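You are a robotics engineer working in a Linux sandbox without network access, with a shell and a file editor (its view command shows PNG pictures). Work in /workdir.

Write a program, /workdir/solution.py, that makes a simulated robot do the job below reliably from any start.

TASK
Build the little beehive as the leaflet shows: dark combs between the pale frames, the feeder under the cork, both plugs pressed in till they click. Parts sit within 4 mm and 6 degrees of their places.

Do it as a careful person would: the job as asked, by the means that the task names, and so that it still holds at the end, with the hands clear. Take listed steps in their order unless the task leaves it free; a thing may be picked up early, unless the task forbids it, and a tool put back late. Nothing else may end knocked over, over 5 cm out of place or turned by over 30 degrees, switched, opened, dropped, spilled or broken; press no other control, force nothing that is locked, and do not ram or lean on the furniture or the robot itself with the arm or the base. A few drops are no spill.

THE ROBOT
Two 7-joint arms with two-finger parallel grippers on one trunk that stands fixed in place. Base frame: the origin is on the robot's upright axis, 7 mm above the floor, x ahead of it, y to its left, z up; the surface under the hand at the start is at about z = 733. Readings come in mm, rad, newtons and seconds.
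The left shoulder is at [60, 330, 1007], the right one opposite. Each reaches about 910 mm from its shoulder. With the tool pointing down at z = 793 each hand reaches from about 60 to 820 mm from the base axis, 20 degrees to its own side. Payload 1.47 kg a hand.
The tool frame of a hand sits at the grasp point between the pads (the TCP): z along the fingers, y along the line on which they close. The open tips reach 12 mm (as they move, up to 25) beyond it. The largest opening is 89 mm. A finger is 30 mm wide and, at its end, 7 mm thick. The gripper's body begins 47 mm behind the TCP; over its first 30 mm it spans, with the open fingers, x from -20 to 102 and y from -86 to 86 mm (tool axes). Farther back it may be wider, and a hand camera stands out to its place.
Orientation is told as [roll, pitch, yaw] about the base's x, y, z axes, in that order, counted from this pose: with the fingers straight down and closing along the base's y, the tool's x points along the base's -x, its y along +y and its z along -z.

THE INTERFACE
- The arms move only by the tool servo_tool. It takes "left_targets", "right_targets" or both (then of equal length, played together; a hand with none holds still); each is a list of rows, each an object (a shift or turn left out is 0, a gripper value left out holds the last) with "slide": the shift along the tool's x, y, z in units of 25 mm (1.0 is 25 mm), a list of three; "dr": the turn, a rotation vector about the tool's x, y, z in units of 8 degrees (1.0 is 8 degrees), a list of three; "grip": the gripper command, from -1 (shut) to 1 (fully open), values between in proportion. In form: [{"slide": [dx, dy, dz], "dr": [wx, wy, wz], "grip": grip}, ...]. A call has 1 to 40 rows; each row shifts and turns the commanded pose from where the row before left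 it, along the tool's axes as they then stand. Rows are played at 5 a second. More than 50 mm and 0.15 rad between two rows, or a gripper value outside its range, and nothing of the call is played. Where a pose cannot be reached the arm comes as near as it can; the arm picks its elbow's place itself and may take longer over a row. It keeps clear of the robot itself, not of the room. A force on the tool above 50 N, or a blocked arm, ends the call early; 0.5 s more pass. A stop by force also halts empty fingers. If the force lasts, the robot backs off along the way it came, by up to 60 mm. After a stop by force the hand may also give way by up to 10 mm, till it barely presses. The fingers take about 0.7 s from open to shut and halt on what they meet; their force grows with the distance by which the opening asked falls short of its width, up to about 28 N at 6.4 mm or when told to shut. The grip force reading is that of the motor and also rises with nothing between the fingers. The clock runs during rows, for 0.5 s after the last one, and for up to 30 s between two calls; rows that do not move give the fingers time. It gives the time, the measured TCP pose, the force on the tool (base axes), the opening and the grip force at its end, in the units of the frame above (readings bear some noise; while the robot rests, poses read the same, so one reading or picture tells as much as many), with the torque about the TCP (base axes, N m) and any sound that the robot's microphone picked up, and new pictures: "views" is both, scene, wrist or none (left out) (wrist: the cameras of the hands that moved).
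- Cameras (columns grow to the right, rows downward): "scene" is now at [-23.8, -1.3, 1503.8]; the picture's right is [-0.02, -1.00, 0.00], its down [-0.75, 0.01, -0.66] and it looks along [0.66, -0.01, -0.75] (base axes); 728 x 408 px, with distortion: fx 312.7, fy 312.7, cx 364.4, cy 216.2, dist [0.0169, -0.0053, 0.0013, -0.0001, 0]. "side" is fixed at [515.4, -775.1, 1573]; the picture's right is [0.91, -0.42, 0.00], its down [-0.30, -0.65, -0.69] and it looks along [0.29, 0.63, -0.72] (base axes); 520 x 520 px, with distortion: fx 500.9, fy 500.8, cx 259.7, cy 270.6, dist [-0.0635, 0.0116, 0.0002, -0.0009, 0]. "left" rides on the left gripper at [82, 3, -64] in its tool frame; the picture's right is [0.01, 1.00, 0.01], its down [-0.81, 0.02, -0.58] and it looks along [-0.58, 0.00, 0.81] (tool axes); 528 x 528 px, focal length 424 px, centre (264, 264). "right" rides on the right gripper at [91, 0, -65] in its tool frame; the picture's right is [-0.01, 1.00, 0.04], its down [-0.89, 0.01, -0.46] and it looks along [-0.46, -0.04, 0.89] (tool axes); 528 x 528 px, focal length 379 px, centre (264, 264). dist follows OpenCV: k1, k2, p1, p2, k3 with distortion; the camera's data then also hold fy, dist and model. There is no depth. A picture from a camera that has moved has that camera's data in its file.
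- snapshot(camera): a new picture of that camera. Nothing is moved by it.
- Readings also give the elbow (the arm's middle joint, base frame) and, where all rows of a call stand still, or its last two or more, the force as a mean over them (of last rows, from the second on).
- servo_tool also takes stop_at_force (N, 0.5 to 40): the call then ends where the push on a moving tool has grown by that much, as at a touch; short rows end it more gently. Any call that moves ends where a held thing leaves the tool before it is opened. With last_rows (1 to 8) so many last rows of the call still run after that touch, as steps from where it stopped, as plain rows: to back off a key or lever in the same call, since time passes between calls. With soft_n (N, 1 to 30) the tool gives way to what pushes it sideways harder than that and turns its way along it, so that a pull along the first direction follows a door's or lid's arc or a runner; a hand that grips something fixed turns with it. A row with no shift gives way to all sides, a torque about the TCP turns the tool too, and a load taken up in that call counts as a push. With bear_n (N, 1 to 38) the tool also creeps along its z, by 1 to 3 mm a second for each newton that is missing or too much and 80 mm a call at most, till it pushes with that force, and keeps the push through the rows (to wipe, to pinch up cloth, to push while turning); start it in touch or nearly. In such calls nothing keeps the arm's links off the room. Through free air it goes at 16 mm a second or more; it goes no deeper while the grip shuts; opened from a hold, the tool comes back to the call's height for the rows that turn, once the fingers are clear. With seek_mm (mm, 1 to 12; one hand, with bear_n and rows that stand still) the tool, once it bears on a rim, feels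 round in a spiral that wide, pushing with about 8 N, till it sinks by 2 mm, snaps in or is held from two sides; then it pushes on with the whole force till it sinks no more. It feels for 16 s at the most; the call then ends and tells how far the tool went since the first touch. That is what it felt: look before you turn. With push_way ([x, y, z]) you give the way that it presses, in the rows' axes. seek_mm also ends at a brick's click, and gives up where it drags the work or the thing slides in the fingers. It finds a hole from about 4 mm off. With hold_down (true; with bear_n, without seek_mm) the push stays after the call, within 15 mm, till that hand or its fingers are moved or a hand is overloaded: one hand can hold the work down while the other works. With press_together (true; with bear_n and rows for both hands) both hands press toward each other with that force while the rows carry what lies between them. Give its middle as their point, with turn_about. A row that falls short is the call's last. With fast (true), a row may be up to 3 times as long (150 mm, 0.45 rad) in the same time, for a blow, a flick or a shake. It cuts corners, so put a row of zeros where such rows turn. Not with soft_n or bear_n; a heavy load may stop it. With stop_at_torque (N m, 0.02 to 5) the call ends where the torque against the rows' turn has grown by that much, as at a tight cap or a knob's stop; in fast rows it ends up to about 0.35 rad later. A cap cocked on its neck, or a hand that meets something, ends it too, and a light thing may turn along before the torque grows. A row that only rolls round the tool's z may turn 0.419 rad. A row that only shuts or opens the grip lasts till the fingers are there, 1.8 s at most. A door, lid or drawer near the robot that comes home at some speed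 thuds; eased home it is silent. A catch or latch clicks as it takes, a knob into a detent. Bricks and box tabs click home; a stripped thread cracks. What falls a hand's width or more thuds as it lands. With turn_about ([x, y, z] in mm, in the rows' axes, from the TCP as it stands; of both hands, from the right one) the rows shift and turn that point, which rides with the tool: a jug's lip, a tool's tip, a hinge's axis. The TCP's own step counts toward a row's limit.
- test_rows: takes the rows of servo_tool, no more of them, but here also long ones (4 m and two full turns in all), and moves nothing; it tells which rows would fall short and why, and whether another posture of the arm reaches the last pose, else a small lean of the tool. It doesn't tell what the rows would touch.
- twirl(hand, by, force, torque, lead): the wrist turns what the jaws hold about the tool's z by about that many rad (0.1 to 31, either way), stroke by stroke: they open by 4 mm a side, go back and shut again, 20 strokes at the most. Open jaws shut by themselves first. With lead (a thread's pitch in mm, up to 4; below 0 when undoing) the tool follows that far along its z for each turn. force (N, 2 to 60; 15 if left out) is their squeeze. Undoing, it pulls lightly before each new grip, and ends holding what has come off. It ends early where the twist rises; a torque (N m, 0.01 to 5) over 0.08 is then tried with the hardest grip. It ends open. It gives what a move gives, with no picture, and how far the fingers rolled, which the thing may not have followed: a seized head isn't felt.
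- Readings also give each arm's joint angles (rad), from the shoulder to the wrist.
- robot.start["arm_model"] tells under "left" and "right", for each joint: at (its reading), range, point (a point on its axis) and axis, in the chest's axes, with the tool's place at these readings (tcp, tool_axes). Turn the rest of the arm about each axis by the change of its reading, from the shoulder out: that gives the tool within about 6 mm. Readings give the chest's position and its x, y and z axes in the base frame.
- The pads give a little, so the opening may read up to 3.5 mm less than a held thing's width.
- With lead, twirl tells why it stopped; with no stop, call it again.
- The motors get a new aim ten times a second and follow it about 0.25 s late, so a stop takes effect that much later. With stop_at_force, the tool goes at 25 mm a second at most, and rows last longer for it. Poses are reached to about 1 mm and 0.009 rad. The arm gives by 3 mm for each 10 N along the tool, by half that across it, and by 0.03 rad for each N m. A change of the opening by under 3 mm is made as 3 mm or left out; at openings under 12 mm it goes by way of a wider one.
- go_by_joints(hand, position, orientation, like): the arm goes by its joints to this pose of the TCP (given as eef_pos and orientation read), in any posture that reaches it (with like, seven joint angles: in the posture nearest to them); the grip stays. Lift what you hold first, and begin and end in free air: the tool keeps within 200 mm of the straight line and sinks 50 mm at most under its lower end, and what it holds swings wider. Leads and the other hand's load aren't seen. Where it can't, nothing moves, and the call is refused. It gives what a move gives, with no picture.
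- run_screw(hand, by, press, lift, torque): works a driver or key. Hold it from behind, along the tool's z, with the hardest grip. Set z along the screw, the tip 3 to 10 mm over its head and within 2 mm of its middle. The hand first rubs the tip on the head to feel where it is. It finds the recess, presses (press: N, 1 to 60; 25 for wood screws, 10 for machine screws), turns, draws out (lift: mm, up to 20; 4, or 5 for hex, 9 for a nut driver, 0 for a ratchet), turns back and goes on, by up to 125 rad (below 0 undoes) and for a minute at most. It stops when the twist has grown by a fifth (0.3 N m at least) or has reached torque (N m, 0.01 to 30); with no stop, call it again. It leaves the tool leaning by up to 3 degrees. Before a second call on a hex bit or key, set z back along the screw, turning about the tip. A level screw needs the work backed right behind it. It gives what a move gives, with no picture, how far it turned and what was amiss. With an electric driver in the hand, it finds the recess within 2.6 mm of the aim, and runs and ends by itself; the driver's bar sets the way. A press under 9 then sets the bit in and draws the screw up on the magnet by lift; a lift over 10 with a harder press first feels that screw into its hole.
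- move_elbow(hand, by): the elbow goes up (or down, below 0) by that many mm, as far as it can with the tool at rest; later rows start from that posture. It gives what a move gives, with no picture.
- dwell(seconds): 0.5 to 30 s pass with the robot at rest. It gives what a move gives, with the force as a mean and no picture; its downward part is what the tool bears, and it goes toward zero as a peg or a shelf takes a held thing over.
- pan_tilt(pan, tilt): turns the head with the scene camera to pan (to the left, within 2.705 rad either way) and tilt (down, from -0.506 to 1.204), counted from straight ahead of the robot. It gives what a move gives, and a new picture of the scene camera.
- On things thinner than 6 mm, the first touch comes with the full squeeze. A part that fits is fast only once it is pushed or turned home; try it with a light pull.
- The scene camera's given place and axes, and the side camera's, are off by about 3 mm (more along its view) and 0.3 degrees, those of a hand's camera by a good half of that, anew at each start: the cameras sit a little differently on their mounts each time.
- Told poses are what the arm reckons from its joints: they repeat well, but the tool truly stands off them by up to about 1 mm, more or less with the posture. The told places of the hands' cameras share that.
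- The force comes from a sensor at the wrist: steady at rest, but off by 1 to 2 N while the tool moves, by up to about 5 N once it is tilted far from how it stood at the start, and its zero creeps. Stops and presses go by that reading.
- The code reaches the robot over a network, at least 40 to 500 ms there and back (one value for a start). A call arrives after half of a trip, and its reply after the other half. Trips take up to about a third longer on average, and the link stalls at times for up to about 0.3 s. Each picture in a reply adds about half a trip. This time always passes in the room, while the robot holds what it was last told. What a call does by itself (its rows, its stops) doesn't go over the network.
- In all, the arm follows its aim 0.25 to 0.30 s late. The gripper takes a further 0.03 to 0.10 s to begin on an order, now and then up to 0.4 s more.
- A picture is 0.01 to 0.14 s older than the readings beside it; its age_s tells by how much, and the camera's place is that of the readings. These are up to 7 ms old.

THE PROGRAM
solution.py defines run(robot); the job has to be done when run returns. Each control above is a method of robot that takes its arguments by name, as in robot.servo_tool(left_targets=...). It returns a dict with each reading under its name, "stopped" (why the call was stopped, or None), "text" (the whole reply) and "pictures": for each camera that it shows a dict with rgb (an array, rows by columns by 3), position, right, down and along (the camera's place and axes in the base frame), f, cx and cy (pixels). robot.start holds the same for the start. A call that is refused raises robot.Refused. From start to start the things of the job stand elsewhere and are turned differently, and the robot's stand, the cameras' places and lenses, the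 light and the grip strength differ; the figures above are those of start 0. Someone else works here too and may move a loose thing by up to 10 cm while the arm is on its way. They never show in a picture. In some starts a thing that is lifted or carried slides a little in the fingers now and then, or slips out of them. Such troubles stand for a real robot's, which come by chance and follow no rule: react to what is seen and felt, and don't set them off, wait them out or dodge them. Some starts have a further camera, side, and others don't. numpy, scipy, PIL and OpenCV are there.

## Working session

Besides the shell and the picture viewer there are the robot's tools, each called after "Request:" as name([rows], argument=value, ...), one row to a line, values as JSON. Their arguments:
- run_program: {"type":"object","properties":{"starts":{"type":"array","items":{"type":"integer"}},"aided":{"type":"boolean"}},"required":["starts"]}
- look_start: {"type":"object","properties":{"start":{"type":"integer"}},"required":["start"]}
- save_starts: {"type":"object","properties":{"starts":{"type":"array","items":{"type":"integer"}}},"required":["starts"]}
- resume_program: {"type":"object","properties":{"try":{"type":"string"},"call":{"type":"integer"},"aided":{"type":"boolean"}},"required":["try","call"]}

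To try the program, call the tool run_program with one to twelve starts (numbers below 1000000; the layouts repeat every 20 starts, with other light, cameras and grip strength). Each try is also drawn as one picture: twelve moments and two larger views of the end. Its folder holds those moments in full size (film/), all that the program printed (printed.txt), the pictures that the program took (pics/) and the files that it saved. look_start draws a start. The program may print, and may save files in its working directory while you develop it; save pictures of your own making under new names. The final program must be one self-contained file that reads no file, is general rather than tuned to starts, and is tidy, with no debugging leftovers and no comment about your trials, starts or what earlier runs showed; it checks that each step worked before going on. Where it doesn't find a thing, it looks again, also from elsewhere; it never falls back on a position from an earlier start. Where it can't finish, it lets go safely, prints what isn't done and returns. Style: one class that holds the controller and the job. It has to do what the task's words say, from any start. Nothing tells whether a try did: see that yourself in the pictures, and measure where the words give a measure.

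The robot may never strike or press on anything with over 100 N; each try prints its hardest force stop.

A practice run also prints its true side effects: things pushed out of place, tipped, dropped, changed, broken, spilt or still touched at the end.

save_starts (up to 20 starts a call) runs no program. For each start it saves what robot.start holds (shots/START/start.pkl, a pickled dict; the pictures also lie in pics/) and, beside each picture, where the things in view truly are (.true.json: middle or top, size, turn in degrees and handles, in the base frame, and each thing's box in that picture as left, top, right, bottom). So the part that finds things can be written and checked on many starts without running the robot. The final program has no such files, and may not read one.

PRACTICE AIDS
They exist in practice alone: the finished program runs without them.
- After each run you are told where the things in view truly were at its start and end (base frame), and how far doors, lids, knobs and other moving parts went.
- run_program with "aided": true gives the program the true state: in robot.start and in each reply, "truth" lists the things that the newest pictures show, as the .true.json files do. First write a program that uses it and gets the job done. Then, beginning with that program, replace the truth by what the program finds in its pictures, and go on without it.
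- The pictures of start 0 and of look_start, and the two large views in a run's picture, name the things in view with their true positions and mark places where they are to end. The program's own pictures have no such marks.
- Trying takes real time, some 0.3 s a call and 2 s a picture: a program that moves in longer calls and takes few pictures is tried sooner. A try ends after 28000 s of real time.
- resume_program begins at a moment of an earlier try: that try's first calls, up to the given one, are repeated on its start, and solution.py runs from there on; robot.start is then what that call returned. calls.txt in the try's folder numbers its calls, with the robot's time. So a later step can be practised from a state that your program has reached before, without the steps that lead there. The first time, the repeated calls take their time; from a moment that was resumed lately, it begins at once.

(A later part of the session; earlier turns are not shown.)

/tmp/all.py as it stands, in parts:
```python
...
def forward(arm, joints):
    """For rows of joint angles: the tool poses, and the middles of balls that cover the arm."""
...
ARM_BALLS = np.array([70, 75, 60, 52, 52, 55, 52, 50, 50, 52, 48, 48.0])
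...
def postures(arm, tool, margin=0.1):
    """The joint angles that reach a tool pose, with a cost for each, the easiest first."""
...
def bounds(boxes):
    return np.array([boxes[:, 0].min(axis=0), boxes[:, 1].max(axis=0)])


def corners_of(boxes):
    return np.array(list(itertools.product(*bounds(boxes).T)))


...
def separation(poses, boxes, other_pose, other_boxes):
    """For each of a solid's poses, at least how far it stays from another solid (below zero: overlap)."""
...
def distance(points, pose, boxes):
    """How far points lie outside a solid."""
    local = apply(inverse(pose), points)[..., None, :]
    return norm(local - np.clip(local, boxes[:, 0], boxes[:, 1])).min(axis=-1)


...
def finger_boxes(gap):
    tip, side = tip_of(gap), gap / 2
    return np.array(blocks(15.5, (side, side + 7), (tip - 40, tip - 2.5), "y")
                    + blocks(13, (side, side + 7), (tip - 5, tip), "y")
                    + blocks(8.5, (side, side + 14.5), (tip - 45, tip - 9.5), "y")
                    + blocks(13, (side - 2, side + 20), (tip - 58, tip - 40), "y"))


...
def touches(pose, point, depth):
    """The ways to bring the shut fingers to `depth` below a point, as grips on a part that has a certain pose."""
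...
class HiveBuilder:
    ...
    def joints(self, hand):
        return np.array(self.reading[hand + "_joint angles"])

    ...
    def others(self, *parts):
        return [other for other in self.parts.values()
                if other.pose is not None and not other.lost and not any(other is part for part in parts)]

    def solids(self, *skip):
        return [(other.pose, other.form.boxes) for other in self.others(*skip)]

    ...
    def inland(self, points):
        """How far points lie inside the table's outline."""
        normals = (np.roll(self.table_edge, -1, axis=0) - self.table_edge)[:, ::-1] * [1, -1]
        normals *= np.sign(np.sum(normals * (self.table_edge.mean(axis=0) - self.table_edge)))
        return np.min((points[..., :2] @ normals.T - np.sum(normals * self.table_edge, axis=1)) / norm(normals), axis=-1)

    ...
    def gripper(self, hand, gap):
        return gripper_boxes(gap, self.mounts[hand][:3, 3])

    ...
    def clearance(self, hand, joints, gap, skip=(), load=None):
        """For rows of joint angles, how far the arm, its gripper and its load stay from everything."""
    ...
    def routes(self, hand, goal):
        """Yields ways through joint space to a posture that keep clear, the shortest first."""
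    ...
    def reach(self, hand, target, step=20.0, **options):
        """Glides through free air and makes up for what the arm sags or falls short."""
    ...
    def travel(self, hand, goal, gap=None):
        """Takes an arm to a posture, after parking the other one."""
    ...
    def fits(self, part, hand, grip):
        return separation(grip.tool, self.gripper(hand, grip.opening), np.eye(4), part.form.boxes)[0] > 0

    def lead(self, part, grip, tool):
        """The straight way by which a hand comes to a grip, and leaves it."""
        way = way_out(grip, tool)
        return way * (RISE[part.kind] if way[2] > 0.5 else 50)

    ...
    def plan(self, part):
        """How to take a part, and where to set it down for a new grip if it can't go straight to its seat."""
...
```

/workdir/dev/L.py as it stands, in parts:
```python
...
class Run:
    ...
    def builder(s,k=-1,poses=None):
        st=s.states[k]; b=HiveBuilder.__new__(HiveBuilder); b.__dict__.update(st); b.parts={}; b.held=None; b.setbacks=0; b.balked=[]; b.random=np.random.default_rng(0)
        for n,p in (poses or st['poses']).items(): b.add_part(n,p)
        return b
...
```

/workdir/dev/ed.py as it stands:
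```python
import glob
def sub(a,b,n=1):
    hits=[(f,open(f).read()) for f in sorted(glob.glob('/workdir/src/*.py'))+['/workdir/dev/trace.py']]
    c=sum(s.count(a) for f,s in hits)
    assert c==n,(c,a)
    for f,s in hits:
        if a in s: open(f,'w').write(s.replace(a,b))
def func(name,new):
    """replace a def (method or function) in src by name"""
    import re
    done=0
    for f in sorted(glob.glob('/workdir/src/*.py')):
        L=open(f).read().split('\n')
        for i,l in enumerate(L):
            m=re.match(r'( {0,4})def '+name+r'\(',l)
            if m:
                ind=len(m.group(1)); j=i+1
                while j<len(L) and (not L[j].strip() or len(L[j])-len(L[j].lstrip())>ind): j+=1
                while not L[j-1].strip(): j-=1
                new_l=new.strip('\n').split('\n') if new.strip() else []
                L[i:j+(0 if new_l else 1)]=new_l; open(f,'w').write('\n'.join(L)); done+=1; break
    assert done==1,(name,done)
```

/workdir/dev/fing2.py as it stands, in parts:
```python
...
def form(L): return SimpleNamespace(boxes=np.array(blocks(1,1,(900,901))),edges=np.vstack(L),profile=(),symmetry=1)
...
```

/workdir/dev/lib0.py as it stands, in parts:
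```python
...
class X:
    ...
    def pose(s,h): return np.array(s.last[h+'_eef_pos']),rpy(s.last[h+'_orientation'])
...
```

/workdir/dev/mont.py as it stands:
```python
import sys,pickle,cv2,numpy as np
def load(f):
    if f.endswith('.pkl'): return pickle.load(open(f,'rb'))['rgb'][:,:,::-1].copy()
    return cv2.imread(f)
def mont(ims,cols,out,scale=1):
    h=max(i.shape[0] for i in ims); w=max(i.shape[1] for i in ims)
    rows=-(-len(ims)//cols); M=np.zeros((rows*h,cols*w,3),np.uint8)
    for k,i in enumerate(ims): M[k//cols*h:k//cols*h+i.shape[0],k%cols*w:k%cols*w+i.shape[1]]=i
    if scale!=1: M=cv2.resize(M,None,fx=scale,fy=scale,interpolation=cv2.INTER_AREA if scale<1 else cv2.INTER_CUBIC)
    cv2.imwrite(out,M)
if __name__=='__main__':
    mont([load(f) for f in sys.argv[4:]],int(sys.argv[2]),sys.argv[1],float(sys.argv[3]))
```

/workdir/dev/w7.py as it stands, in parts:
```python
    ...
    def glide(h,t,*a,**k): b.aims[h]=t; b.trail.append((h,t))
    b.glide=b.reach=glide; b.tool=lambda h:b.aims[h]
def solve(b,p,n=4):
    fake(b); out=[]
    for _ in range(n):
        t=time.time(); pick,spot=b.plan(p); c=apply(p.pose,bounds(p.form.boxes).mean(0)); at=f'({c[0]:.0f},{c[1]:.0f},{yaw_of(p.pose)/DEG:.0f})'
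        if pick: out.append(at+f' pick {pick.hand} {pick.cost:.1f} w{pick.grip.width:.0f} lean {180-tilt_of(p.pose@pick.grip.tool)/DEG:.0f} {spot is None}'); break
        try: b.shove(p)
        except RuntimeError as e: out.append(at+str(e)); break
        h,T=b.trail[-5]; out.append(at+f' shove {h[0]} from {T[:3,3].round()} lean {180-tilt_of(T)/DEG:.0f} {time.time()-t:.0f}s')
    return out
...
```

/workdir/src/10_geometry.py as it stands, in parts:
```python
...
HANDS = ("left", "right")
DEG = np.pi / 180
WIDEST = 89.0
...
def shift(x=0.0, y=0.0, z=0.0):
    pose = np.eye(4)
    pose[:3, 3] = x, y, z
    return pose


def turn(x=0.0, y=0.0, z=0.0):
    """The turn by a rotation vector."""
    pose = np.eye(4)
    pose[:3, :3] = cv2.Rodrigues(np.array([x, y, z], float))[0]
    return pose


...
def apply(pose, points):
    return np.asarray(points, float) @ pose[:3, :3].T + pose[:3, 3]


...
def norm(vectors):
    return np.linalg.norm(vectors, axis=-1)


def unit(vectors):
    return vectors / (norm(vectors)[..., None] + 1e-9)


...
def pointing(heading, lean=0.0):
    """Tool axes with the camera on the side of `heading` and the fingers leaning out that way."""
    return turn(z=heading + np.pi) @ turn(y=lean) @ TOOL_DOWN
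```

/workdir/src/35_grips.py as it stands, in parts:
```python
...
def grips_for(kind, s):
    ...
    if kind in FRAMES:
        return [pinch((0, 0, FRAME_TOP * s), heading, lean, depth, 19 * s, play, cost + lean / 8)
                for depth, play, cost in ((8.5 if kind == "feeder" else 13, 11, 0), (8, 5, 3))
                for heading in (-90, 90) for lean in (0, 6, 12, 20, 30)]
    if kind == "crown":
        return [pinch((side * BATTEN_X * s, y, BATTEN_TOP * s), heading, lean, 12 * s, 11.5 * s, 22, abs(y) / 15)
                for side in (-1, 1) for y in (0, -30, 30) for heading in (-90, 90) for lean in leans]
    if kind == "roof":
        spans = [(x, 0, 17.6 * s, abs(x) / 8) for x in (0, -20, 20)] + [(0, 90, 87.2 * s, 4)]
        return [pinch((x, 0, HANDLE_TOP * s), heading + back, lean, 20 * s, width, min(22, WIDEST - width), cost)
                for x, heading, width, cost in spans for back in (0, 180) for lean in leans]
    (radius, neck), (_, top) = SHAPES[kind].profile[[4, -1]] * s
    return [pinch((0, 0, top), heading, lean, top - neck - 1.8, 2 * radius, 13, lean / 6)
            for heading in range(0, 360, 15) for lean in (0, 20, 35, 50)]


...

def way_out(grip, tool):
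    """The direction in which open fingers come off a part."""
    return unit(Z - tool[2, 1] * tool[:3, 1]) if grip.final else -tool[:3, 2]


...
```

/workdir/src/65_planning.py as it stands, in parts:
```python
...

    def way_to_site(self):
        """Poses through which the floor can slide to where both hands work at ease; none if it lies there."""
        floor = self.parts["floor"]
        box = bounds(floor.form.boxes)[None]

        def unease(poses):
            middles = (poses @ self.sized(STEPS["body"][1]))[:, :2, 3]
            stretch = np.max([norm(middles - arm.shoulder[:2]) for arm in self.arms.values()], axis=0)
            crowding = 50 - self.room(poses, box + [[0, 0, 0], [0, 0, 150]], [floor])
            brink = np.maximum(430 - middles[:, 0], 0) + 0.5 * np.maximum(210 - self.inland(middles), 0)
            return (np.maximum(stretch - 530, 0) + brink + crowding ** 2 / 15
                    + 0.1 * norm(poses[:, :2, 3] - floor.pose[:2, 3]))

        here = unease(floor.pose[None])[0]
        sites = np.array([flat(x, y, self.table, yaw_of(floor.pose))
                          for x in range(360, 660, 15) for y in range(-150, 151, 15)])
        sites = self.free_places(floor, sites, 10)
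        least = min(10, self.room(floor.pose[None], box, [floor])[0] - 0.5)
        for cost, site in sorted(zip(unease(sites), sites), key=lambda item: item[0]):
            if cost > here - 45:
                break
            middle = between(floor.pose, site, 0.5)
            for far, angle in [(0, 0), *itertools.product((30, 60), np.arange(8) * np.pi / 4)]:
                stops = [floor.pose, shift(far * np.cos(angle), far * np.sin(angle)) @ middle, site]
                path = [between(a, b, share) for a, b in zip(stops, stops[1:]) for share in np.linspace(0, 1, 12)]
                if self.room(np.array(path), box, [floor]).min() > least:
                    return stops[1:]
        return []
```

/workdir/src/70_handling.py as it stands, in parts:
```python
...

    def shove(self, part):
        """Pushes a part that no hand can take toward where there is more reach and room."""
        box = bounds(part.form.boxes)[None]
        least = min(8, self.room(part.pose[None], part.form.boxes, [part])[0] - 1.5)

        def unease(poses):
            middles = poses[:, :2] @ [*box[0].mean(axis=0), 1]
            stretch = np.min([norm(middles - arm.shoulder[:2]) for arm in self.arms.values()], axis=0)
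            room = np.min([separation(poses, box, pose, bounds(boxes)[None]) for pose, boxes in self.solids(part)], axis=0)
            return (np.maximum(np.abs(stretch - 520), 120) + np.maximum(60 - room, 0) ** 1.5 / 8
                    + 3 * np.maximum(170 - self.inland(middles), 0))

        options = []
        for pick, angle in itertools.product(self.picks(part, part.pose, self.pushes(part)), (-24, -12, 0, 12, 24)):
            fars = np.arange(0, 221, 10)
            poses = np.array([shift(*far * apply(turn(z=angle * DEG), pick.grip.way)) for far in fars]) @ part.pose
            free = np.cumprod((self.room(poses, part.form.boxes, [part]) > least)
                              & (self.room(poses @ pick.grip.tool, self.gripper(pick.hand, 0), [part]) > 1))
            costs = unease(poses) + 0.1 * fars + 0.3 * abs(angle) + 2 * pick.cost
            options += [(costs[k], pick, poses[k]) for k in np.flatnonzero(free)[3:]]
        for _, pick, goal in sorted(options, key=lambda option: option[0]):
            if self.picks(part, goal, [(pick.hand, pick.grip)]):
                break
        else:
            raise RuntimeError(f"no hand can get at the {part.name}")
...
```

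Request:
run_program(starts=[8,11,15,16,19,12,1,9], aided=true)

```text
start 8: the program ran to its end; ended at 168 s after 101 calls; force stops 0; side effects: none; picture: runs/031_start8/film.png
truly, at the start (base frame, mm): hive floor middle [629.0, -81.0, 754.0], turned -28.0 degrees; yellow hive body middle [897.0, -364.0, 797.0], turned 90.0 degrees; pale wax frame middle [727.0, -456.0, 803.0], turned -88.0 degrees; dark comb frame middle [721.0, -237.0, 803.0], turned -88.0 degrees; dark comb frame middle [726.0, -412.0, 803.0], turned -88.0 degrees; dark comb frame middle [725.0, -369.0, 803.0], turned -88.0 degrees; pale wax frame middle [724.0, -325.0, 803.0], turned -88.0 degrees; green feeder middle [722.0, -281.0, 803.0], turned -88.0 degrees; crown board middle [880.0, -113.0, 750.0], turned -80.0 degrees; blue entrance slide middle [640.0, 187.0, 768.0], turned -88.0 degrees; zinc hive roof middle [820.0, 271.0, 773.0], turned 67.0 degrees; cork bung middle [566.0, 168.0, 749.0], turned -18.0 degrees; red cell plug middle [656.0, 95.0, 752.0], turned 16.0 degrees
truly, at the end (base frame, mm): hive floor middle [629.0, -81.0, 754.0], turned -28.0 degrees; yellow hive body middle [897.0, -364.0, 797.0], turned 90.0 degrees; pale wax frame middle [727.0, -456.0, 803.0], turned -88.0 degrees; dark comb frame middle [721.0, -237.0, 803.0], turned -88.0 degrees; dark comb frame middle [726.0, -412.0, 803.0], turned -88.0 degrees; dark comb frame middle [725.0, -369.0, 803.0], turned -88.0 degrees; pale wax frame middle [724.0, -325.0, 803.0], turned -88.0 degrees; green feeder middle [722.0, -281.0, 803.0], turned -88.0 degrees; crown board middle [880.0, -113.0, 750.0], turned -80.0 degrees; blue entrance slide middle [640.0, 187.0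, 768.0], turned -88.0 degrees; zinc hive roof middle [823.0, 270.0, 773.0], turned 67.0 degrees; cork bung middle [566.0, 168.0, 749.0], turned -18.0 degrees; red cell plug middle [656.0, 95.0, 752.0], turned 16.0 degrees; leaflet middle [1088.0, 11.0, 871.0], turned -89.0 degrees
scale 0.961
lean 25 gap 85.6
lean 45 gap 85.6
lean 55 gap 85.6

         ~~~~~~~^^
  File "solution.py", line 1944, in build
    s.stand_clear()
    ~~~~~~~~~~~~~^^
  File "solution.py", line 1849, in stand_clear
    self.park(self.busy)
    ~~~~~~~~~^^^^^^^^^^^
  File "solution.py", line 1418, in park
    self.travel(hand, postures(self.arms[hand], shift(215, side * 520, 1130) @ pointing(side * 10 * DEG))[0][0])
    ~~~~~~~~~~~^^^^^^^^^^^^^^^^^^^^^^^^^^^^^^^^^^^^^^^^^^^^^^^^^^^^^^^^^^^^^^^^^^^^^^^^^^^^^^^^^^^^^^^^^^^^^^^^^
  File "solution.py", line 1414, in travel
    raise LookupError("the arm found no free way")
LookupError: the arm found no free way

start 11: the program ran to its end; ended at 149 s after 101 calls; force stops 0; side effects: none; picture: runs/031_start11/film.png
truly, at the start (base frame, mm): hive floor middle [588.0, -40.0, 756.0], turned 53.0 degrees; yellow hive body middle [800.0, -522.0, 799.0], turned 135.0 degrees; pale wax frame middle [578.0, -470.0, 805.0], turned -101.0 degrees; dark comb frame middle [621.0, -252.0, 805.0], turned -101.0 degrees; dark comb frame middle [587.0, -426.0, 805.0], turned -101.0 degrees; dark comb frame middle [595.0, -383.0, 805.0], turned -101.0 degrees; pale wax frame middle [604.0, -339.0, 805.0], turned -101.0 degrees; green feeder middle [613.0, -296.0, 805.0], turned -101.0 degrees; crown board middle [826.0, -149.0, 751.0], turned -97.0 degrees; blue entrance slide middle [636.0, 181.0, 769.0], turned -101.0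 degrees; zinc hive roof middle [869.0, 218.0, 774.0], turned -104.0 degrees; cork bung middle [576.0, 181.0, 751.0], turned 169.0 degrees; red cell plug middle [689.0, 165.0, 754.0], turned 26.0 degrees
truly, at the end (base frame, mm): hive floor middle [588.0, -40.0, 756.0], turned 53.0 degrees; yellow hive body middle [800.0, -522.0, 799.0], turned 135.0 degrees; pale wax frame middle [578.0, -470.0, 805.0], turned -101.0 degrees; dark comb frame middle [621.0, -252.0, 805.0], turned -101.0 degrees; dark comb frame middle [587.0, -426.0, 805.0], turned -101.0 degrees; dark comb frame middle [595.0, -383.0, 805.0], turned -101.0 degrees; pale wax frame middle [604.0, -339.0, 805.0], turned -101.0 degrees; green feeder middle [613.0, -296.0, 805.0], turned -101.0 degrees; crown board middle [826.0, -149.0, 751.0], turned -97.0 degrees; blue entrance slide middle [636.0, 181.0, 769.0], turned -101.0 degrees; zinc hive roof middle [870.0, 220.0, 774.0], turned -105.0 degrees; cork bung middle [576.0, 181.0, 751.0], turned 169.0 degrees; red cell plug middle [689.0, 165.0, 754.0], turned 26.0 degrees
scale 0.973
lean 35 gap 86.8
lean 55 gap 86.8
lean 55 gap 86.8

start 15: the program ran to its end; ended at 162 s after 100 calls; force stops 0; side effects: none; picture: runs/031_start15/film.png
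truly, at the start (base frame, mm): hive floor middle [544.0, -49.0, 761.0], turned 66.0 degrees; yellow hive body middle [861.0, -389.0, 804.0], turned 50.0 degrees; pale wax frame middle [592.0, -460.0, 810.0], turned -104.0 degrees; dark comb frame middle [645.0, -246.0, 810.0], turned -104.0 degrees; dark comb frame middle [603.0, -417.0, 810.0], turned -104.0 degrees; dark comb frame middle [614.0, -374.0, 810.0], turned -104.0 degrees; pale wax frame middle [624.0, -331.0, 810.0], turned -104.0 degrees; green feeder middle [635.0, -289.0, 810.0], turned -104.0 degrees; crown board middle [779.0, -98.0, 756.0], turned -102.0 degrees; blue entrance slide middle [679.0, 184.0, 774.0], turned -104.0 degrees; zinc hive roof middle [928.0, 288.0, 779.0], turned -78.0 degrees; cork bung middle [576.0, 139.0, 756.0], turned -136.0 degrees; red cell plug middle [633.0, 134.0, 758.0], turned -134.0 degrees
truly, at the end (base frame, mm): hive floor middle [544.0, -49.0, 761.0], turned 66.0 degrees; yellow hive body middle [861.0, -389.0, 804.0], turned 50.0 degrees; pale wax frame middle [592.0, -460.0, 810.0], turned -104.0 degrees; dark comb frame middle [645.0, -246.0, 810.0], turned -104.0 degrees; dark comb frame middle [603.0, -417.0, 810.0], turned -104.0 degrees; dark comb frame middle [614.0, -374.0, 810.0], turned -104.0 degrees; pale wax frame middle [624.0, -331.0, 810.0], turned -104.0 degrees; green feeder middle [635.0, -289.0, 810.0], turned -104.0 degrees; crown board middle [779.0, -98.0, 756.0], turned -102.0 degrees; blue entrance slide middle [679.0, 184.0, 774.0], turned -104.0 degrees; zinc hive roof middle [929.0, 288.0, 779.0], turned -78.0 degrees; cork bung middle [576.0, 139.0, 756.0], turned -136.0 degrees; red cell plug middle [633.0, 134.0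, 758.0], turned -134.0 degrees
scale 0.967
lean 55 gap 86.0
lean 55 gap 86.0
lean 55 gap 86.0

start 16: the program ran to its end; ended at 214 s after 132 calls; force stops 0; side effects: none; picture: runs/031_start16/film.png
truly, at the start (base frame, mm): hive floor middle [634.0, -109.0, 745.0], turned 166.0 degrees; yellow hive body middle [889.0, -407.0, 788.0], turned 170.0 degrees; pale wax frame middle [622.0, -475.0, 794.0], turned -105.0 degrees; dark comb frame middle [678.0, -262.0, 794.0], turned -105.0 degrees; dark comb frame middle [633.0, -432.0, 794.0], turned -105.0 degrees; dark comb frame middle [644.0, -390.0, 794.0], turned -105.0 degrees; pale wax frame middle [655.0, -347.0, 794.0], turned -105.0 degrees; green feeder middle [667.0, -304.0, 794.0], turned -105.0 degrees; crown board middle [879.0, -128.0, 741.0], turned -109.0 degrees; blue entrance slide middle [717.0, 168.0, 759.0], turned -105.0 degrees; zinc hive roof middle [898.0, 206.0, 764.0], turned -113.0 degrees; cork bung middle [617.0, 62.0, 740.0], turned 84.0 degrees; red cell plug middle [694.0, 70.0, 743.0], turned 0.0 degrees
truly, at the end (base frame, mm): hive floor middle [634.0, -109.0, 745.0], turned 166.0 degrees; yellow hive body middle [889.0, -407.0, 788.0], turned 170.0 degrees; pale wax frame middle [622.0, -475.0, 794.0], turned -105.0 degrees; dark comb frame middle [678.0, -262.0, 794.0], turned -105.0 degrees; dark comb frame middle [633.0, -432.0, 794.0], turned -105.0 degrees; dark comb frame middle [644.0, -390.0, 794.0], turned -105.0 degrees; pale wax frame middle [655.0, -347.0, 794.0], turned -105.0 degrees; green feeder middle [667.0, -304.0, 794.0], turned -105.0 degrees; crown board middle [879.0, -128.0, 741.0], turned -109.0 degrees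; blue entrance slide middle [717.0, 168.0, 759.0], turned -105.0 degrees; zinc hive roof middle [893.0, 208.0, 764.0], turned -113.0 degrees; cork bung middle [617.0, 62.0, 740.0], turned 84.0 degrees; red cell plug middle [694.0, 70.0, 743.0], turned 0.0 degrees
scale 0.967
lean 45 gap 86.4
Setback: the roof slipped out of the fingers
lean 45 gap 86.0
lean 55 gap 86.0
lean 55 gap 86.0

start 19: the program ran to its end; ended at 388 s after 204 calls; force stops 0; side effects: hive roof was dropped, not set down; picture: runs/031_start19/film.png
truly, at the start (base frame, mm): hive floor middle [419.0, 25.0, 765.0], turned 5.0 degrees; yellow hive body middle [875.0, -361.0, 809.0], turned -159.0 degrees; pale wax frame middle [599.0, -416.0, 815.0], turned -93.0 degrees; dark comb frame middle [610.0, -188.0, 815.0], turned -93.0 degrees; dark comb frame middle [601.0, -371.0, 815.0], turned -93.0 degrees; dark comb frame middle [603.0, -325.0, 815.0], turned -93.0 degrees; pale wax frame middle [606.0, -279.0, 815.0], turned -93.0 degrees; green feeder middle [608.0, -234.0, 815.0], turned -93.0 degrees; crown board middle [713.0, -29.0, 760.0], turned 117.0 degrees; blue entrance slide middle [536.0, 233.0, 779.0], turned -93.0 degrees; zinc hive roof middle [751.0, 303.0, 783.0], turned 13.0 degrees; cork bung middle [454.0, 303.0, 759.0], turned 166.0 degrees; red cell plug middle [612.0, 175.0, 762.0], turned 91.0 degrees
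truly, at the end (base frame, mm): hive floor middle [419.0, 25.0, 765.0], turned 5.0 degrees; yellow hive body middle [875.0, -361.0, 809.0], turned -159.0 degrees; pale wax frame middle [599.0, -416.0, 815.0], turned -93.0 degrees; dark comb frame middle [610.0, -188.0, 815.0], turned -93.0 degrees; dark comb frame middle [601.0, -371.0, 815.0], turned -93.0 degrees; dark comb frame middle [603.0, -325.0, 815.0], turned -93.0 degrees; pale wax frame middle [606.0, -279.0, 815.0], turned -93.0 degrees; green feeder middle [608.0, -234.0, 815.0], turned -93.0 degrees; crown board middle [713.0, -29.0, 760.0], turned 117.0 degrees; blue entrance slide middle [536.0, 233.0, 779.0], turned -93.0 degrees; zinc hive roof middle [681.0, 504.0, 783.0], turned -62.0 degrees; cork bung middle [454.0, 303.0, 759.0], turned 166.0 degrees; red cell plug middle [612.0, 175.0, 762.0], turned 91.0 degrees
scale 1.004
Setback: the hand met something on its way
Setback: the hand met something on its way
Setback: the hand met something on its way
Setback: the hand met something on its way
Setback: the hand met something on its way
Setback: the hand met something on its way
Setback: the hand met something on its way
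Setback: the hand met something on its way
Setback: the hand met something on its way

start 12: the program ran to its end; ended at 386 s after 224 calls; force stops 0; side effects: hive roof was dropped, not set down; picture: runs/031_start12/film.png
truly, at the start (base frame, mm): hive floor middle [563.0, 53.0, 747.0], turned 93.0 degrees; yellow hive body middle [874.0, -286.0, 791.0], turned 62.0 degrees; pale wax frame middle [645.0, -368.0, 797.0], turned -92.0 degrees; dark comb frame middle [652.0, -140.0, 797.0], turned -92.0 degrees; dark comb frame middle [647.0, -323.0, 797.0], turned -92.0 degrees; dark comb frame middle [648.0, -277.0, 797.0], turned -92.0 degrees; pale wax frame middle [650.0, -232.0, 797.0], turned -92.0 degrees; green feeder middle [651.0, -186.0, 797.0], turned -92.0 degrees; crown board middle [818.0, 50.0, 742.0], turned 71.0 degrees; blue entrance slide middle [596.0, 282.0, 761.0], turned -92.0 degrees; zinc hive roof middle [775.0, 321.0, 766.0], turned -13.0 degrees; cork bung middle [414.0, 201.0, 741.0], turned -67.0 degrees; red cell plug middle [598.0, 337.0, 746.0], turned -92.0 degrees
truly, at the end (base frame, mm): hive floor middle [563.0, 53.0, 747.0], turned 93.0 degrees; yellow hive body middle [874.0, -286.0, 791.0], turned 62.0 degrees; pale wax frame middle [645.0, -368.0, 797.0], turned -92.0 degrees; dark comb frame middle [652.0, -140.0, 797.0], turned -92.0 degrees; dark comb frame middle [647.0, -323.0, 797.0], turned -92.0 degrees; dark comb frame middle [648.0, -277.0, 797.0], turned -92.0 degrees; pale wax frame middle [650.0, -232.0, 797.0], turned -92.0 degrees; green feeder middle [651.0, -186.0, 797.0], turned -92.0 degrees; crown board middle [818.0, 50.0, 742.0], turned 71.0 degrees; blue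 entrance slide middle [596.0, 282.0, 761.0], turned -92.0 degrees; zinc hive roof middle [691.0, 191.0, 782.0], turned 64.0 degrees; cork bung middle [414.0, 201.0, 741.0], turned -67.0 degrees; red cell plug middle [598.0, 337.0, 746.0], turned -92.0 degrees
scale 1.0
Setback: the hand met something on its way
Setback: the hand met something on its way
Setback: the hand met something on its way
Setback: the hand met something on its way
Setback: the hand met something on its way
Setback: the hand met something on its way
Setback: the hand met something on its way
Setback: the hand met something on its way
Setback: the hand met something on its way

start 1: the program ran to its end; ended at 216 s after 147 calls; force stops 0; side effects: none; picture: runs/031_start1/film.png
truly, at the start (base frame, mm): hive floor middle [523.0, -25.0, 753.0], turned -176.0 degrees; yellow hive body middle [850.0, -353.0, 797.0], turned -145.0 degrees; pale wax frame middle [608.0, -388.0, 803.0], turned -91.0 degrees; dark comb frame middle [611.0, -162.0, 803.0], turned -91.0 degrees; dark comb frame middle [609.0, -343.0, 803.0], turned -91.0 degrees; dark comb frame middle [610.0, -298.0, 803.0], turned -91.0 degrees; pale wax frame middle [610.0, -253.0, 803.0], turned -91.0 degrees; green feeder middle [611.0, -208.0, 803.0], turned -91.0 degrees; crown board middle [776.0, 0.0, 748.0], turned -1.0 degrees; blue entrance slide middle [547.0, 260.0, 766.0], turned -91.0 degrees; zinc hive roof middle [734.0, 198.0, 771.0], turned 180.0 degrees; cork bung middle [456.0, 196.0, 747.0], turned -130.0 degrees; red cell plug middle [578.0, 236.0, 750.0], turned -40.0 degrees
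truly, at the end (base frame, mm): hive floor middle [523.0, -25.0, 753.0], turned -176.0 degrees; yellow hive body middle [850.0, -353.0, 797.0], turned -145.0 degrees; pale wax frame middle [608.0, -388.0, 803.0], turned -91.0 degrees; dark comb frame middle [611.0, -162.0, 803.0], turned -91.0 degrees; dark comb frame middle [609.0, -343.0, 803.0], turned -91.0 degrees; dark comb frame middle [610.0, -298.0, 803.0], turned -91.0 degrees; pale wax frame middle [610.0, -253.0, 803.0], turned -91.0 degrees; green feeder middle [611.0, -208.0, 803.0], turned -91.0 degrees; crown board middle [776.0, 0.0, 748.0], turned -1.0 degrees; blue entrance slide middle [547.0, 260.0, 766.0], turned -91.0 degrees; zinc hive roof middle [733.0, 200.0, 771.0], turned 180.0 degrees; cork bung middle [456.0, 196.0, 747.0], turned -130.0 degrees; red cell plug middle [578.0, 236.0, 750.0], turned -40.0 degrees
scale 0.995
Setback: the roof is no longer where it was
Setback: the roof is no longer where it was
lean 15 gap 88.4
lean 25 gap 88.4
lean 35 gap 88.4

start 9: the program ran to its end; ended at 163 s after 99 calls; force stops 0; side effects: none; picture: runs/031_start9/film.png
truly, at the start (base frame, mm): hive floor middle [596.0, 50.0, 755.0], turned -177.0 degrees; yellow hive body middle [883.0, -218.0, 798.0], turned -101.0 degrees; pale wax frame middle [698.0, -328.0, 804.0], turned -85.0 degrees; dark comb frame middle [679.0, -106.0, 804.0], turned -85.0 degrees; dark comb frame middle [694.0, -284.0, 804.0], turned -85.0 degrees; dark comb frame middle [690.0, -239.0, 804.0], turned -85.0 degrees; pale wax frame middle [687.0, -195.0, 804.0], turned -85.0 degrees; green feeder middle [683.0, -151.0, 804.0], turned -85.0 degrees; crown board middle [819.0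, 74.0, 750.0], turned -85.0 degrees; blue entrance slide middle [574.0, 305.0, 768.0], turned -85.0 degrees; zinc hive roof middle [753.0, 401.0, 773.0], turned -6.0 degrees; cork bung middle [540.0, 198.0, 749.0], turned 82.0 degrees; red cell plug middle [569.0, 364.0, 754.0], turned -85.0 degrees
truly, at the end (base frame, mm): hive floor middle [596.0, 50.0, 755.0], turned -177.0 degrees; yellow hive body middle [883.0, -218.0, 798.0], turned -101.0 degrees; pale wax frame middle [698.0, -328.0, 804.0], turned -85.0 degrees; dark comb frame middle [679.0, -106.0, 804.0], turned -85.0 degrees; dark comb frame middle [694.0, -284.0, 804.0], turned -85.0 degrees; dark comb frame middle [690.0, -239.0, 804.0], turned -85.0 degrees; pale wax frame middle [687.0, -195.0, 804.0], turned -85.0 degrees; green feeder middle [683.0, -151.0, 804.0], turned -85.0 degrees; crown board middle [819.0, 74.0, 750.0], turned -85.0 degrees; blue entrance slide middle [574.0, 305.0, 768.0], turned -85.0 degrees; zinc hive roof middle [755.0, 400.0, 773.0], turned -6.0 degrees; cork bung middle [540.0, 198.0, 749.0], turned 82.0 degrees; red cell plug middle [569.0, 364.0, 754.0], turned -85.0 degrees
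scale 0.978
lean 15 gap 87.2
lean 25 gap 87.2
lean 45 gap 87.2
```

```bash
cd /workdir/dev
python - <<'E'
from ed import *
sub("""[(0, 90, 87.2 * s, 4)]""","""[(0, 90, 89.2 * s, 4)]""")
sub("""                for x, heading, width, cost in spans for back in (0, 180) for lean in leans]""",
"""                for x, heading, width, cost in spans if width < WIDEST - 0.5 for back in (0, 180) for lean in leans]""")
sub('''def way_out(grip, tool):''','''def sides_of(part):
    """Points along the upper edges of a part's upright sides, as it lies, each with the level way into that side."""
    sides = []
    for box, (way, along, up) in itertools.product(part.form.boxes, itertools.permutations((X, Y, Z))):
        top = apply(part.pose, corners_of(box[None]))[:, 2].max()
        for sign, share in itertools.product((-1, 1), (0, -0.4, 0.4)) if abs(up @ part.pose[2, :3]) > 0.7 else ():
            x, y, _ = apply(part.pose, box.mean(axis=0) + (share * along - sign * way / 2) * np.ptp(box, axis=0))
            side = np.array([(x, y, top), unit(sign * part.pose[:3, :3] @ way * [1, 1, 0])])
            if not any(np.all(norm(side - other) < (12, 0.5)) for other in sides):
                sides.append(side)
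    return sides


def pushed(part, point, way, step):
    """The poses through which a part slides and turns, step by step, till a pushing finger would slip off its side."""
    corners = apply(part.pose, corners_of(part.form.boxes)) * [1, 1, 0]
    middle, poses = corners.mean(axis=0), [part.pose]
    lever, radius = point * [1, 1, 0] - middle, 0.9 * norm(corners - middle).mean()
    while len(poses) < 25:
        angles = np.cross(lever, step) / (radius ** 2 + lever @ lever)
        slide = step - np.cross(angles, lever)
        if unit(slide) @ way < 0.9:
            break
        poses.append(shift(*middle + slide) @ turn(*angles) @ shift(*-middle) @ poses[-1])
        middle, (lever, way) = middle + slide, apply(turn(*angles), [lever, way])
    return np.array(poses)


def way_out(grip, tool):''')
func('pushes','')
sub('''    def way_to_site(self):''','''    def picks_behind(self, part, point, way):
        """The ways to set the shut fingers behind a point of a part's side, the best first."""
        backs = np.array([shift(*-far * way @ part.pose[:3, :3]) for far in range(0, 60, 3)])
        grips = []
        for depth, cost in ((12, 0), (2.5, 5)):
            for touch in touches(part.pose, point, depth):
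                clear = np.flatnonzero(separation(backs @ touch.tool, finger_boxes(0), np.eye(4), part.form.boxes) > 0.2)
                if len(clear) > 1:
                    touch.tool, touch.cost = backs[clear[1]] @ touch.tool, touch.cost + cost
                    grips += [(hand, touch) for hand in HANDS if self.fits(part, hand, touch)]
        return self.picks(part, part.pose, grips)

    def pushes(self, part):
        """Yields the ways to push a part over the table: the pick behind it, the hand's shift and the part's goal."""
        least = min(8, self.room(part.pose[None], part.form.boxes, [part])[0] - 1.5)
        for point, way in sides_of(part):
            picks = self.picks_behind(part, point, way)[:12]
            for angle in range(-60, 61, 20) if picks else ():
                step = 10 * apply(turn(z=angle * DEG), way)
                poses = pushed(part, point, way, step)
                moves = np.array([shift(*k * step) for k in range(len(poses))]) @ part.pose
                ends = set(np.flatnonzero(np.cumprod(self.room(poses, part.form.boxes, [part]) > least))[:2:-4])
                for pick in picks if ends else ():
                    free = np.cumprod(self.room(moves @ pick.grip.tool, self.gripper(pick.hand, 0), [part]) > 1)
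                    for k in [k for k in ends if free[k] and self.picks(part, moves[k], [(pick.hand, pick.grip)])]:
                        ends.remove(k)
                        yield pick, k * step, poses[k]

    def awkwardness(self, part, pose):
        """How hard it is to take a part from a pose, or how far that lies from reach and room."""
        box = bounds(part.form.boxes)
        middle = apply(pose, box.mean(axis=0))
        stretch = min(norm((middle - arm.shoulder)[:2]) for arm in self.arms.values())
        room = min(separation(pose, box[None], other, bounds(boxes)[None])[0] for other, boxes in self.solids(part))
        costs = [pick.cost for pick in self.picks(part, pose, self.grips(part))]
        return (20 * np.mean(sorted(costs + [12] * 3)[:3]) + max(abs(stretch - 520), 120) + max(50 - room, 0)
                + 3 * max(170 - self.inland(middle), 0))

    def way_to_site(self):''')
func('shove','''
    def shove(self, part):
        """Pushes a part that no hand can take to where it lies better."""
        options = list(self.pushes(part))
        if not options:
            raise RuntimeError(f"no hand can get at the {part.name}")
        pick, stroke, goal = options[np.argmin([self.awkwardness(part, goal) + 0.2 * norm(stroke) + 3 * pick.cost
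                                                for pick, stroke, goal in options])]
        hand, tool = pick.hand, part.pose @ pick.grip.tool
        self.travel(hand, pick.joints, 0)
        self.reach(hand, shift(z=4) @ tool, 4, stop_at_force=6)
        self.glide(hand, shift(z=-4) @ tool, 1.5, stop_at_force=3)
        self.glide(hand, shift(*stroke) @ self.aims[hand], 5, stop_at_force=20)
        part.pose = goal
        self.glide(hand, shift(*-4 * unit(stroke)) @ self.aims[hand], 2)
        self.glide(hand, shift(*self.lead(part, pick.grip, tool)) @ self.aims[hand], 10)
''')
E
sed -i "s/^def solve/_g=grips_for\nimport L; L.grips_for=lambda k,s:[g for g in _g(k,s) if g.width<70]\ndef solve/" w7.py
(timeout 550 python w7.py 8 11 15 & timeout 550 python w7.py 16 17 f; wait); grep -B12 -A3 -m1 REFUSED ../runs/031_start8/log.txt | grep -v ' m[0-9]' | tail -8 | cut -c1-250; grep -B8 "no free way" ../runs/027_start72/log.txt | grep -v ' m[0-9]'| cut -c1-250
```

```text
16 0.968 (898,208,67) shove l from [914. 266. 813.] lean 50 12s (804,-13,67) pick right 1.7 w17 lean 35 True
8 0.962 (820,271,67) shove l from [857. 291. 823.] lean 20 17s (786,304,72) pick left 1.1 w17 lean 15 True
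17 0.936 (886,393,111) shove l from [895. 434. 830.] lean 35 12s (824,369,118) pick left 2.0 w16 lean 35 True
11 0.973 (868,218,76) shove l from [890. 211. 825.] lean 35 14s (777,280,77) pick left 1.2 w17 lean 15 True
15 0.965 (928,287,102) shove l from [932. 325. 838.] lean 50 9s (845,268,111) pick left 5.9 w17 lean 55 True
f (697,-294,-128) shove r from [ 737. -383.  774.] lean 20 12s (682,-273,-134) shove r from [ 635. -234.  781.] lean 62 11s (643,-321,-104) pick right 2.4 w8 lean 2 False
498    . gl at [427.4 292.3 831.1] F [-0.3 0.1 -0.7] g 88.3 {'stops so far': '1, the hardest at 50 N'} off [-0.1 -0.1 0.6 0.2]
500    . gl at [386.1 273.3 837] F [-0.1 0.1 -0.7] g 88.3 {'stops so far': '1, the hardest at 50 N'} off [-0.3 0.1 -0.1 0.1]
501 TAKE cork right cost 0.4 lean 0 width 33.8 t 954.5
502    . gl at [214.9 520 1130.1] F [-0.1 -0.1 -0.6] g 88.3 {'stops so far': '1, the hardest at 50 N'} off [-0.1 0 0.1 0.3]
503    . sr [0 0 0] at [215.4 -519.7 1129.9] F [-1.1 -0.2 -0.1] g 46.7 {'stops so far': '1, the hardest at 50 N'} off [0.4 0.3 -0.1 0.2]
503 SETBACK the arm found no free way
```

```bash
cd /workdir/dev && tail -4 ../runs/031_start8/log.txt | cut -c1-200; cat > x4.py <<'E'
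from L import *
def why(b,hand,q,gap):
    tools,balls=forward(b.arms[hand],q); out={}
    for o in b.others():
        out[o.name+' arm']=np.min(distance(balls,o.pose,bounds(o.form.boxes)[None])-ARM_BALLS)
        out[o.name+' grip']=separation(tools,b.gripper(hand,gap),o.pose,o.form.boxes)[0]
    return [(k,round(float(v),1)) for k,v in sorted(out.items(),key=lambda x:x[1])[:2]], b.clearance(hand,q,gap).round(1), tools[0][:3,3].round()
r=Run('031_start8'); b=r.builder(); print(why(b,'left',b.joints('left'),89), b.joints('left'))
g=postures(b.arms['left'],shift(215,520,1130)@pointing(10*DEG))[0][0]; print(why(b,'left',g,89),g)
for t in np.linspace(0,1,11): print('  ',why(b,'left',b.joints('left')*(1-t)+g*t,89))
r=Run('027_start72'); k=max(i for i,s in enumerate(r.states) if s['call']<=503); b=r.builder(k); p=b.parts['cork']; pick,_=b.plan(p); h=pick.hand
print(h,why(b,h,pick.joints,46),pick.joints,why(b,h,b.joints(h),46),b.joints(h),b.parts['body'].pose[:3,3])
for t in np.linspace(0,1,11): print('  ',why(b,h,b.joints(h)*(1-t)+pick.joints*t,46))
print(len(list(b.routes(h,pick.joints))))
E
python x4.py
```

```text
98  DOWN roof left 2.2
99    . sl [0 0 0] at [822.2 270.2 805.3] F [1.1 -0.1 1.2] g 88.8 off [0.1 -0.2 0.1 0]
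100    . sl [17.4 0 -11.8] at [822.1 270.1 826.2] F [1 -0.5 1.1] g 88.8 off [0 -0.3 0 0.1]
101    . sl [4.1 0 -37.8] at [795.3 281.8 850.8] F [1.2 -0.2 0.6] g 88.8 off [-0.2 -0.1 -0.1 0.1]
([('roof grip', 30.5), ('slide grip', 87.3)], array([30.5]), array([796., 283., 851.])) [-0.55  0.94  0.62  1.73 -0.54 -0.25 -0.18]
([('wall grip', 35.3), ('wall arm', 72.5)], array([22.9]), array([ 215.,  520., 1130.])) [-0.86 -0.75 -0.01  2.2  -0.01  1.7  -0.7 ]
   ([('roof grip', 30.5), ('slide grip', 87.3)], array([30.5]), array([796., 283., 851.]))
   ([('roof grip', 57.6), ('slide grip', 106.0)], array([50.]), array([781., 349., 867.]))
   ([('roof grip', 85.8), ('holder grip', 127.0)], array([50.]), array([752., 419., 892.]))
   ([('wall grip', 87.6), ('wall arm', 108.3)], array([50.]), array([708., 486., 925.]))
   ([('wall grip', 33.6), ('wall arm', 86.0)], array([33.6]), array([650., 543., 963.]))
   ([('wall grip', -7.3), ('wall arm', 61.2)], array([-7.3]), array([ 580.,  586., 1003.]))
   ([('wall grip', -31.8), ('wall arm', 39.0)], array([-31.8]), array([ 503.,  609., 1041.]))
   ([('wall grip', -38.4), ('wall arm', 29.6)], array([-38.4]), array([ 423.,  613., 1074.]))
   ([('wall grip', -28.7), ('wall arm', 33.4)], array([-28.7]), array([ 346.,  597., 1101.]))
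   ([('wall grip', -3.6), ('wall arm', 49.6)], array([-3.6]), array([ 276.,  565., 1119.]))
   ([('wall grip', 35.3), ('wall arm', 72.5)], array([22.9]), array([ 215.,  520., 1130.]))
left ([('cork grip', 43.7), ('body grip', 64.8)], array([43.7]), array([400., 270., 815.])) [ 0.17 -0.13  0.01  2.68  0.01  0.59  1.48] ([('cork grip', 47.9), ('body grip', 97.2)], array([47.9]), array([418., 290., 823.])) [-0.14  0.24  0.04  2.22  0.39  1.21 -2.7 ] [453.83  27.84 753.94]
   ([('cork grip', 47.9), ('body grip', 97.2)], array([47.9]), array([418., 290., 823.]))
   ([('cork grip', 41.5), ('body grip', 69.2)], array([41.5]), array([414., 290., 819.]))
   ([('cork grip', 39.2), ('body grip', 47.1)], array([39.2]), array([411., 291., 816.]))
   ([('cork grip', 37.8), ('body grip', 44.4)], array([37.8]), array([409., 291., 814.]))
   ([('cork grip', 36.9), ('body grip', 46.0)], array([36.9]), array([407., 291., 812.]))
   ([('cork grip', 37.0), ('body grip', 66.3)], array([37.]), array([405., 290., 811.]))
   ([('cork grip', 40.7), ('body grip', 74.6)], array([40.7]), array([404., 288., 811.]))
   ([('cork grip', 38.7), ('body grip', 70.5)], array([38.7]), array([403., 285., 812.]))
   ([('cork grip', 39.4), ('body grip', 69.5)], array([39.4]), array([402., 281., 812.]))
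   ([('cork grip', 41.1), ('body grip', 70.2)], array([41.1]), array([401., 276., 814.]))
   ([('cork grip', 43.7), ('body grip', 64.8)], array([43.7]), array([400., 270., 815.]))
147
```

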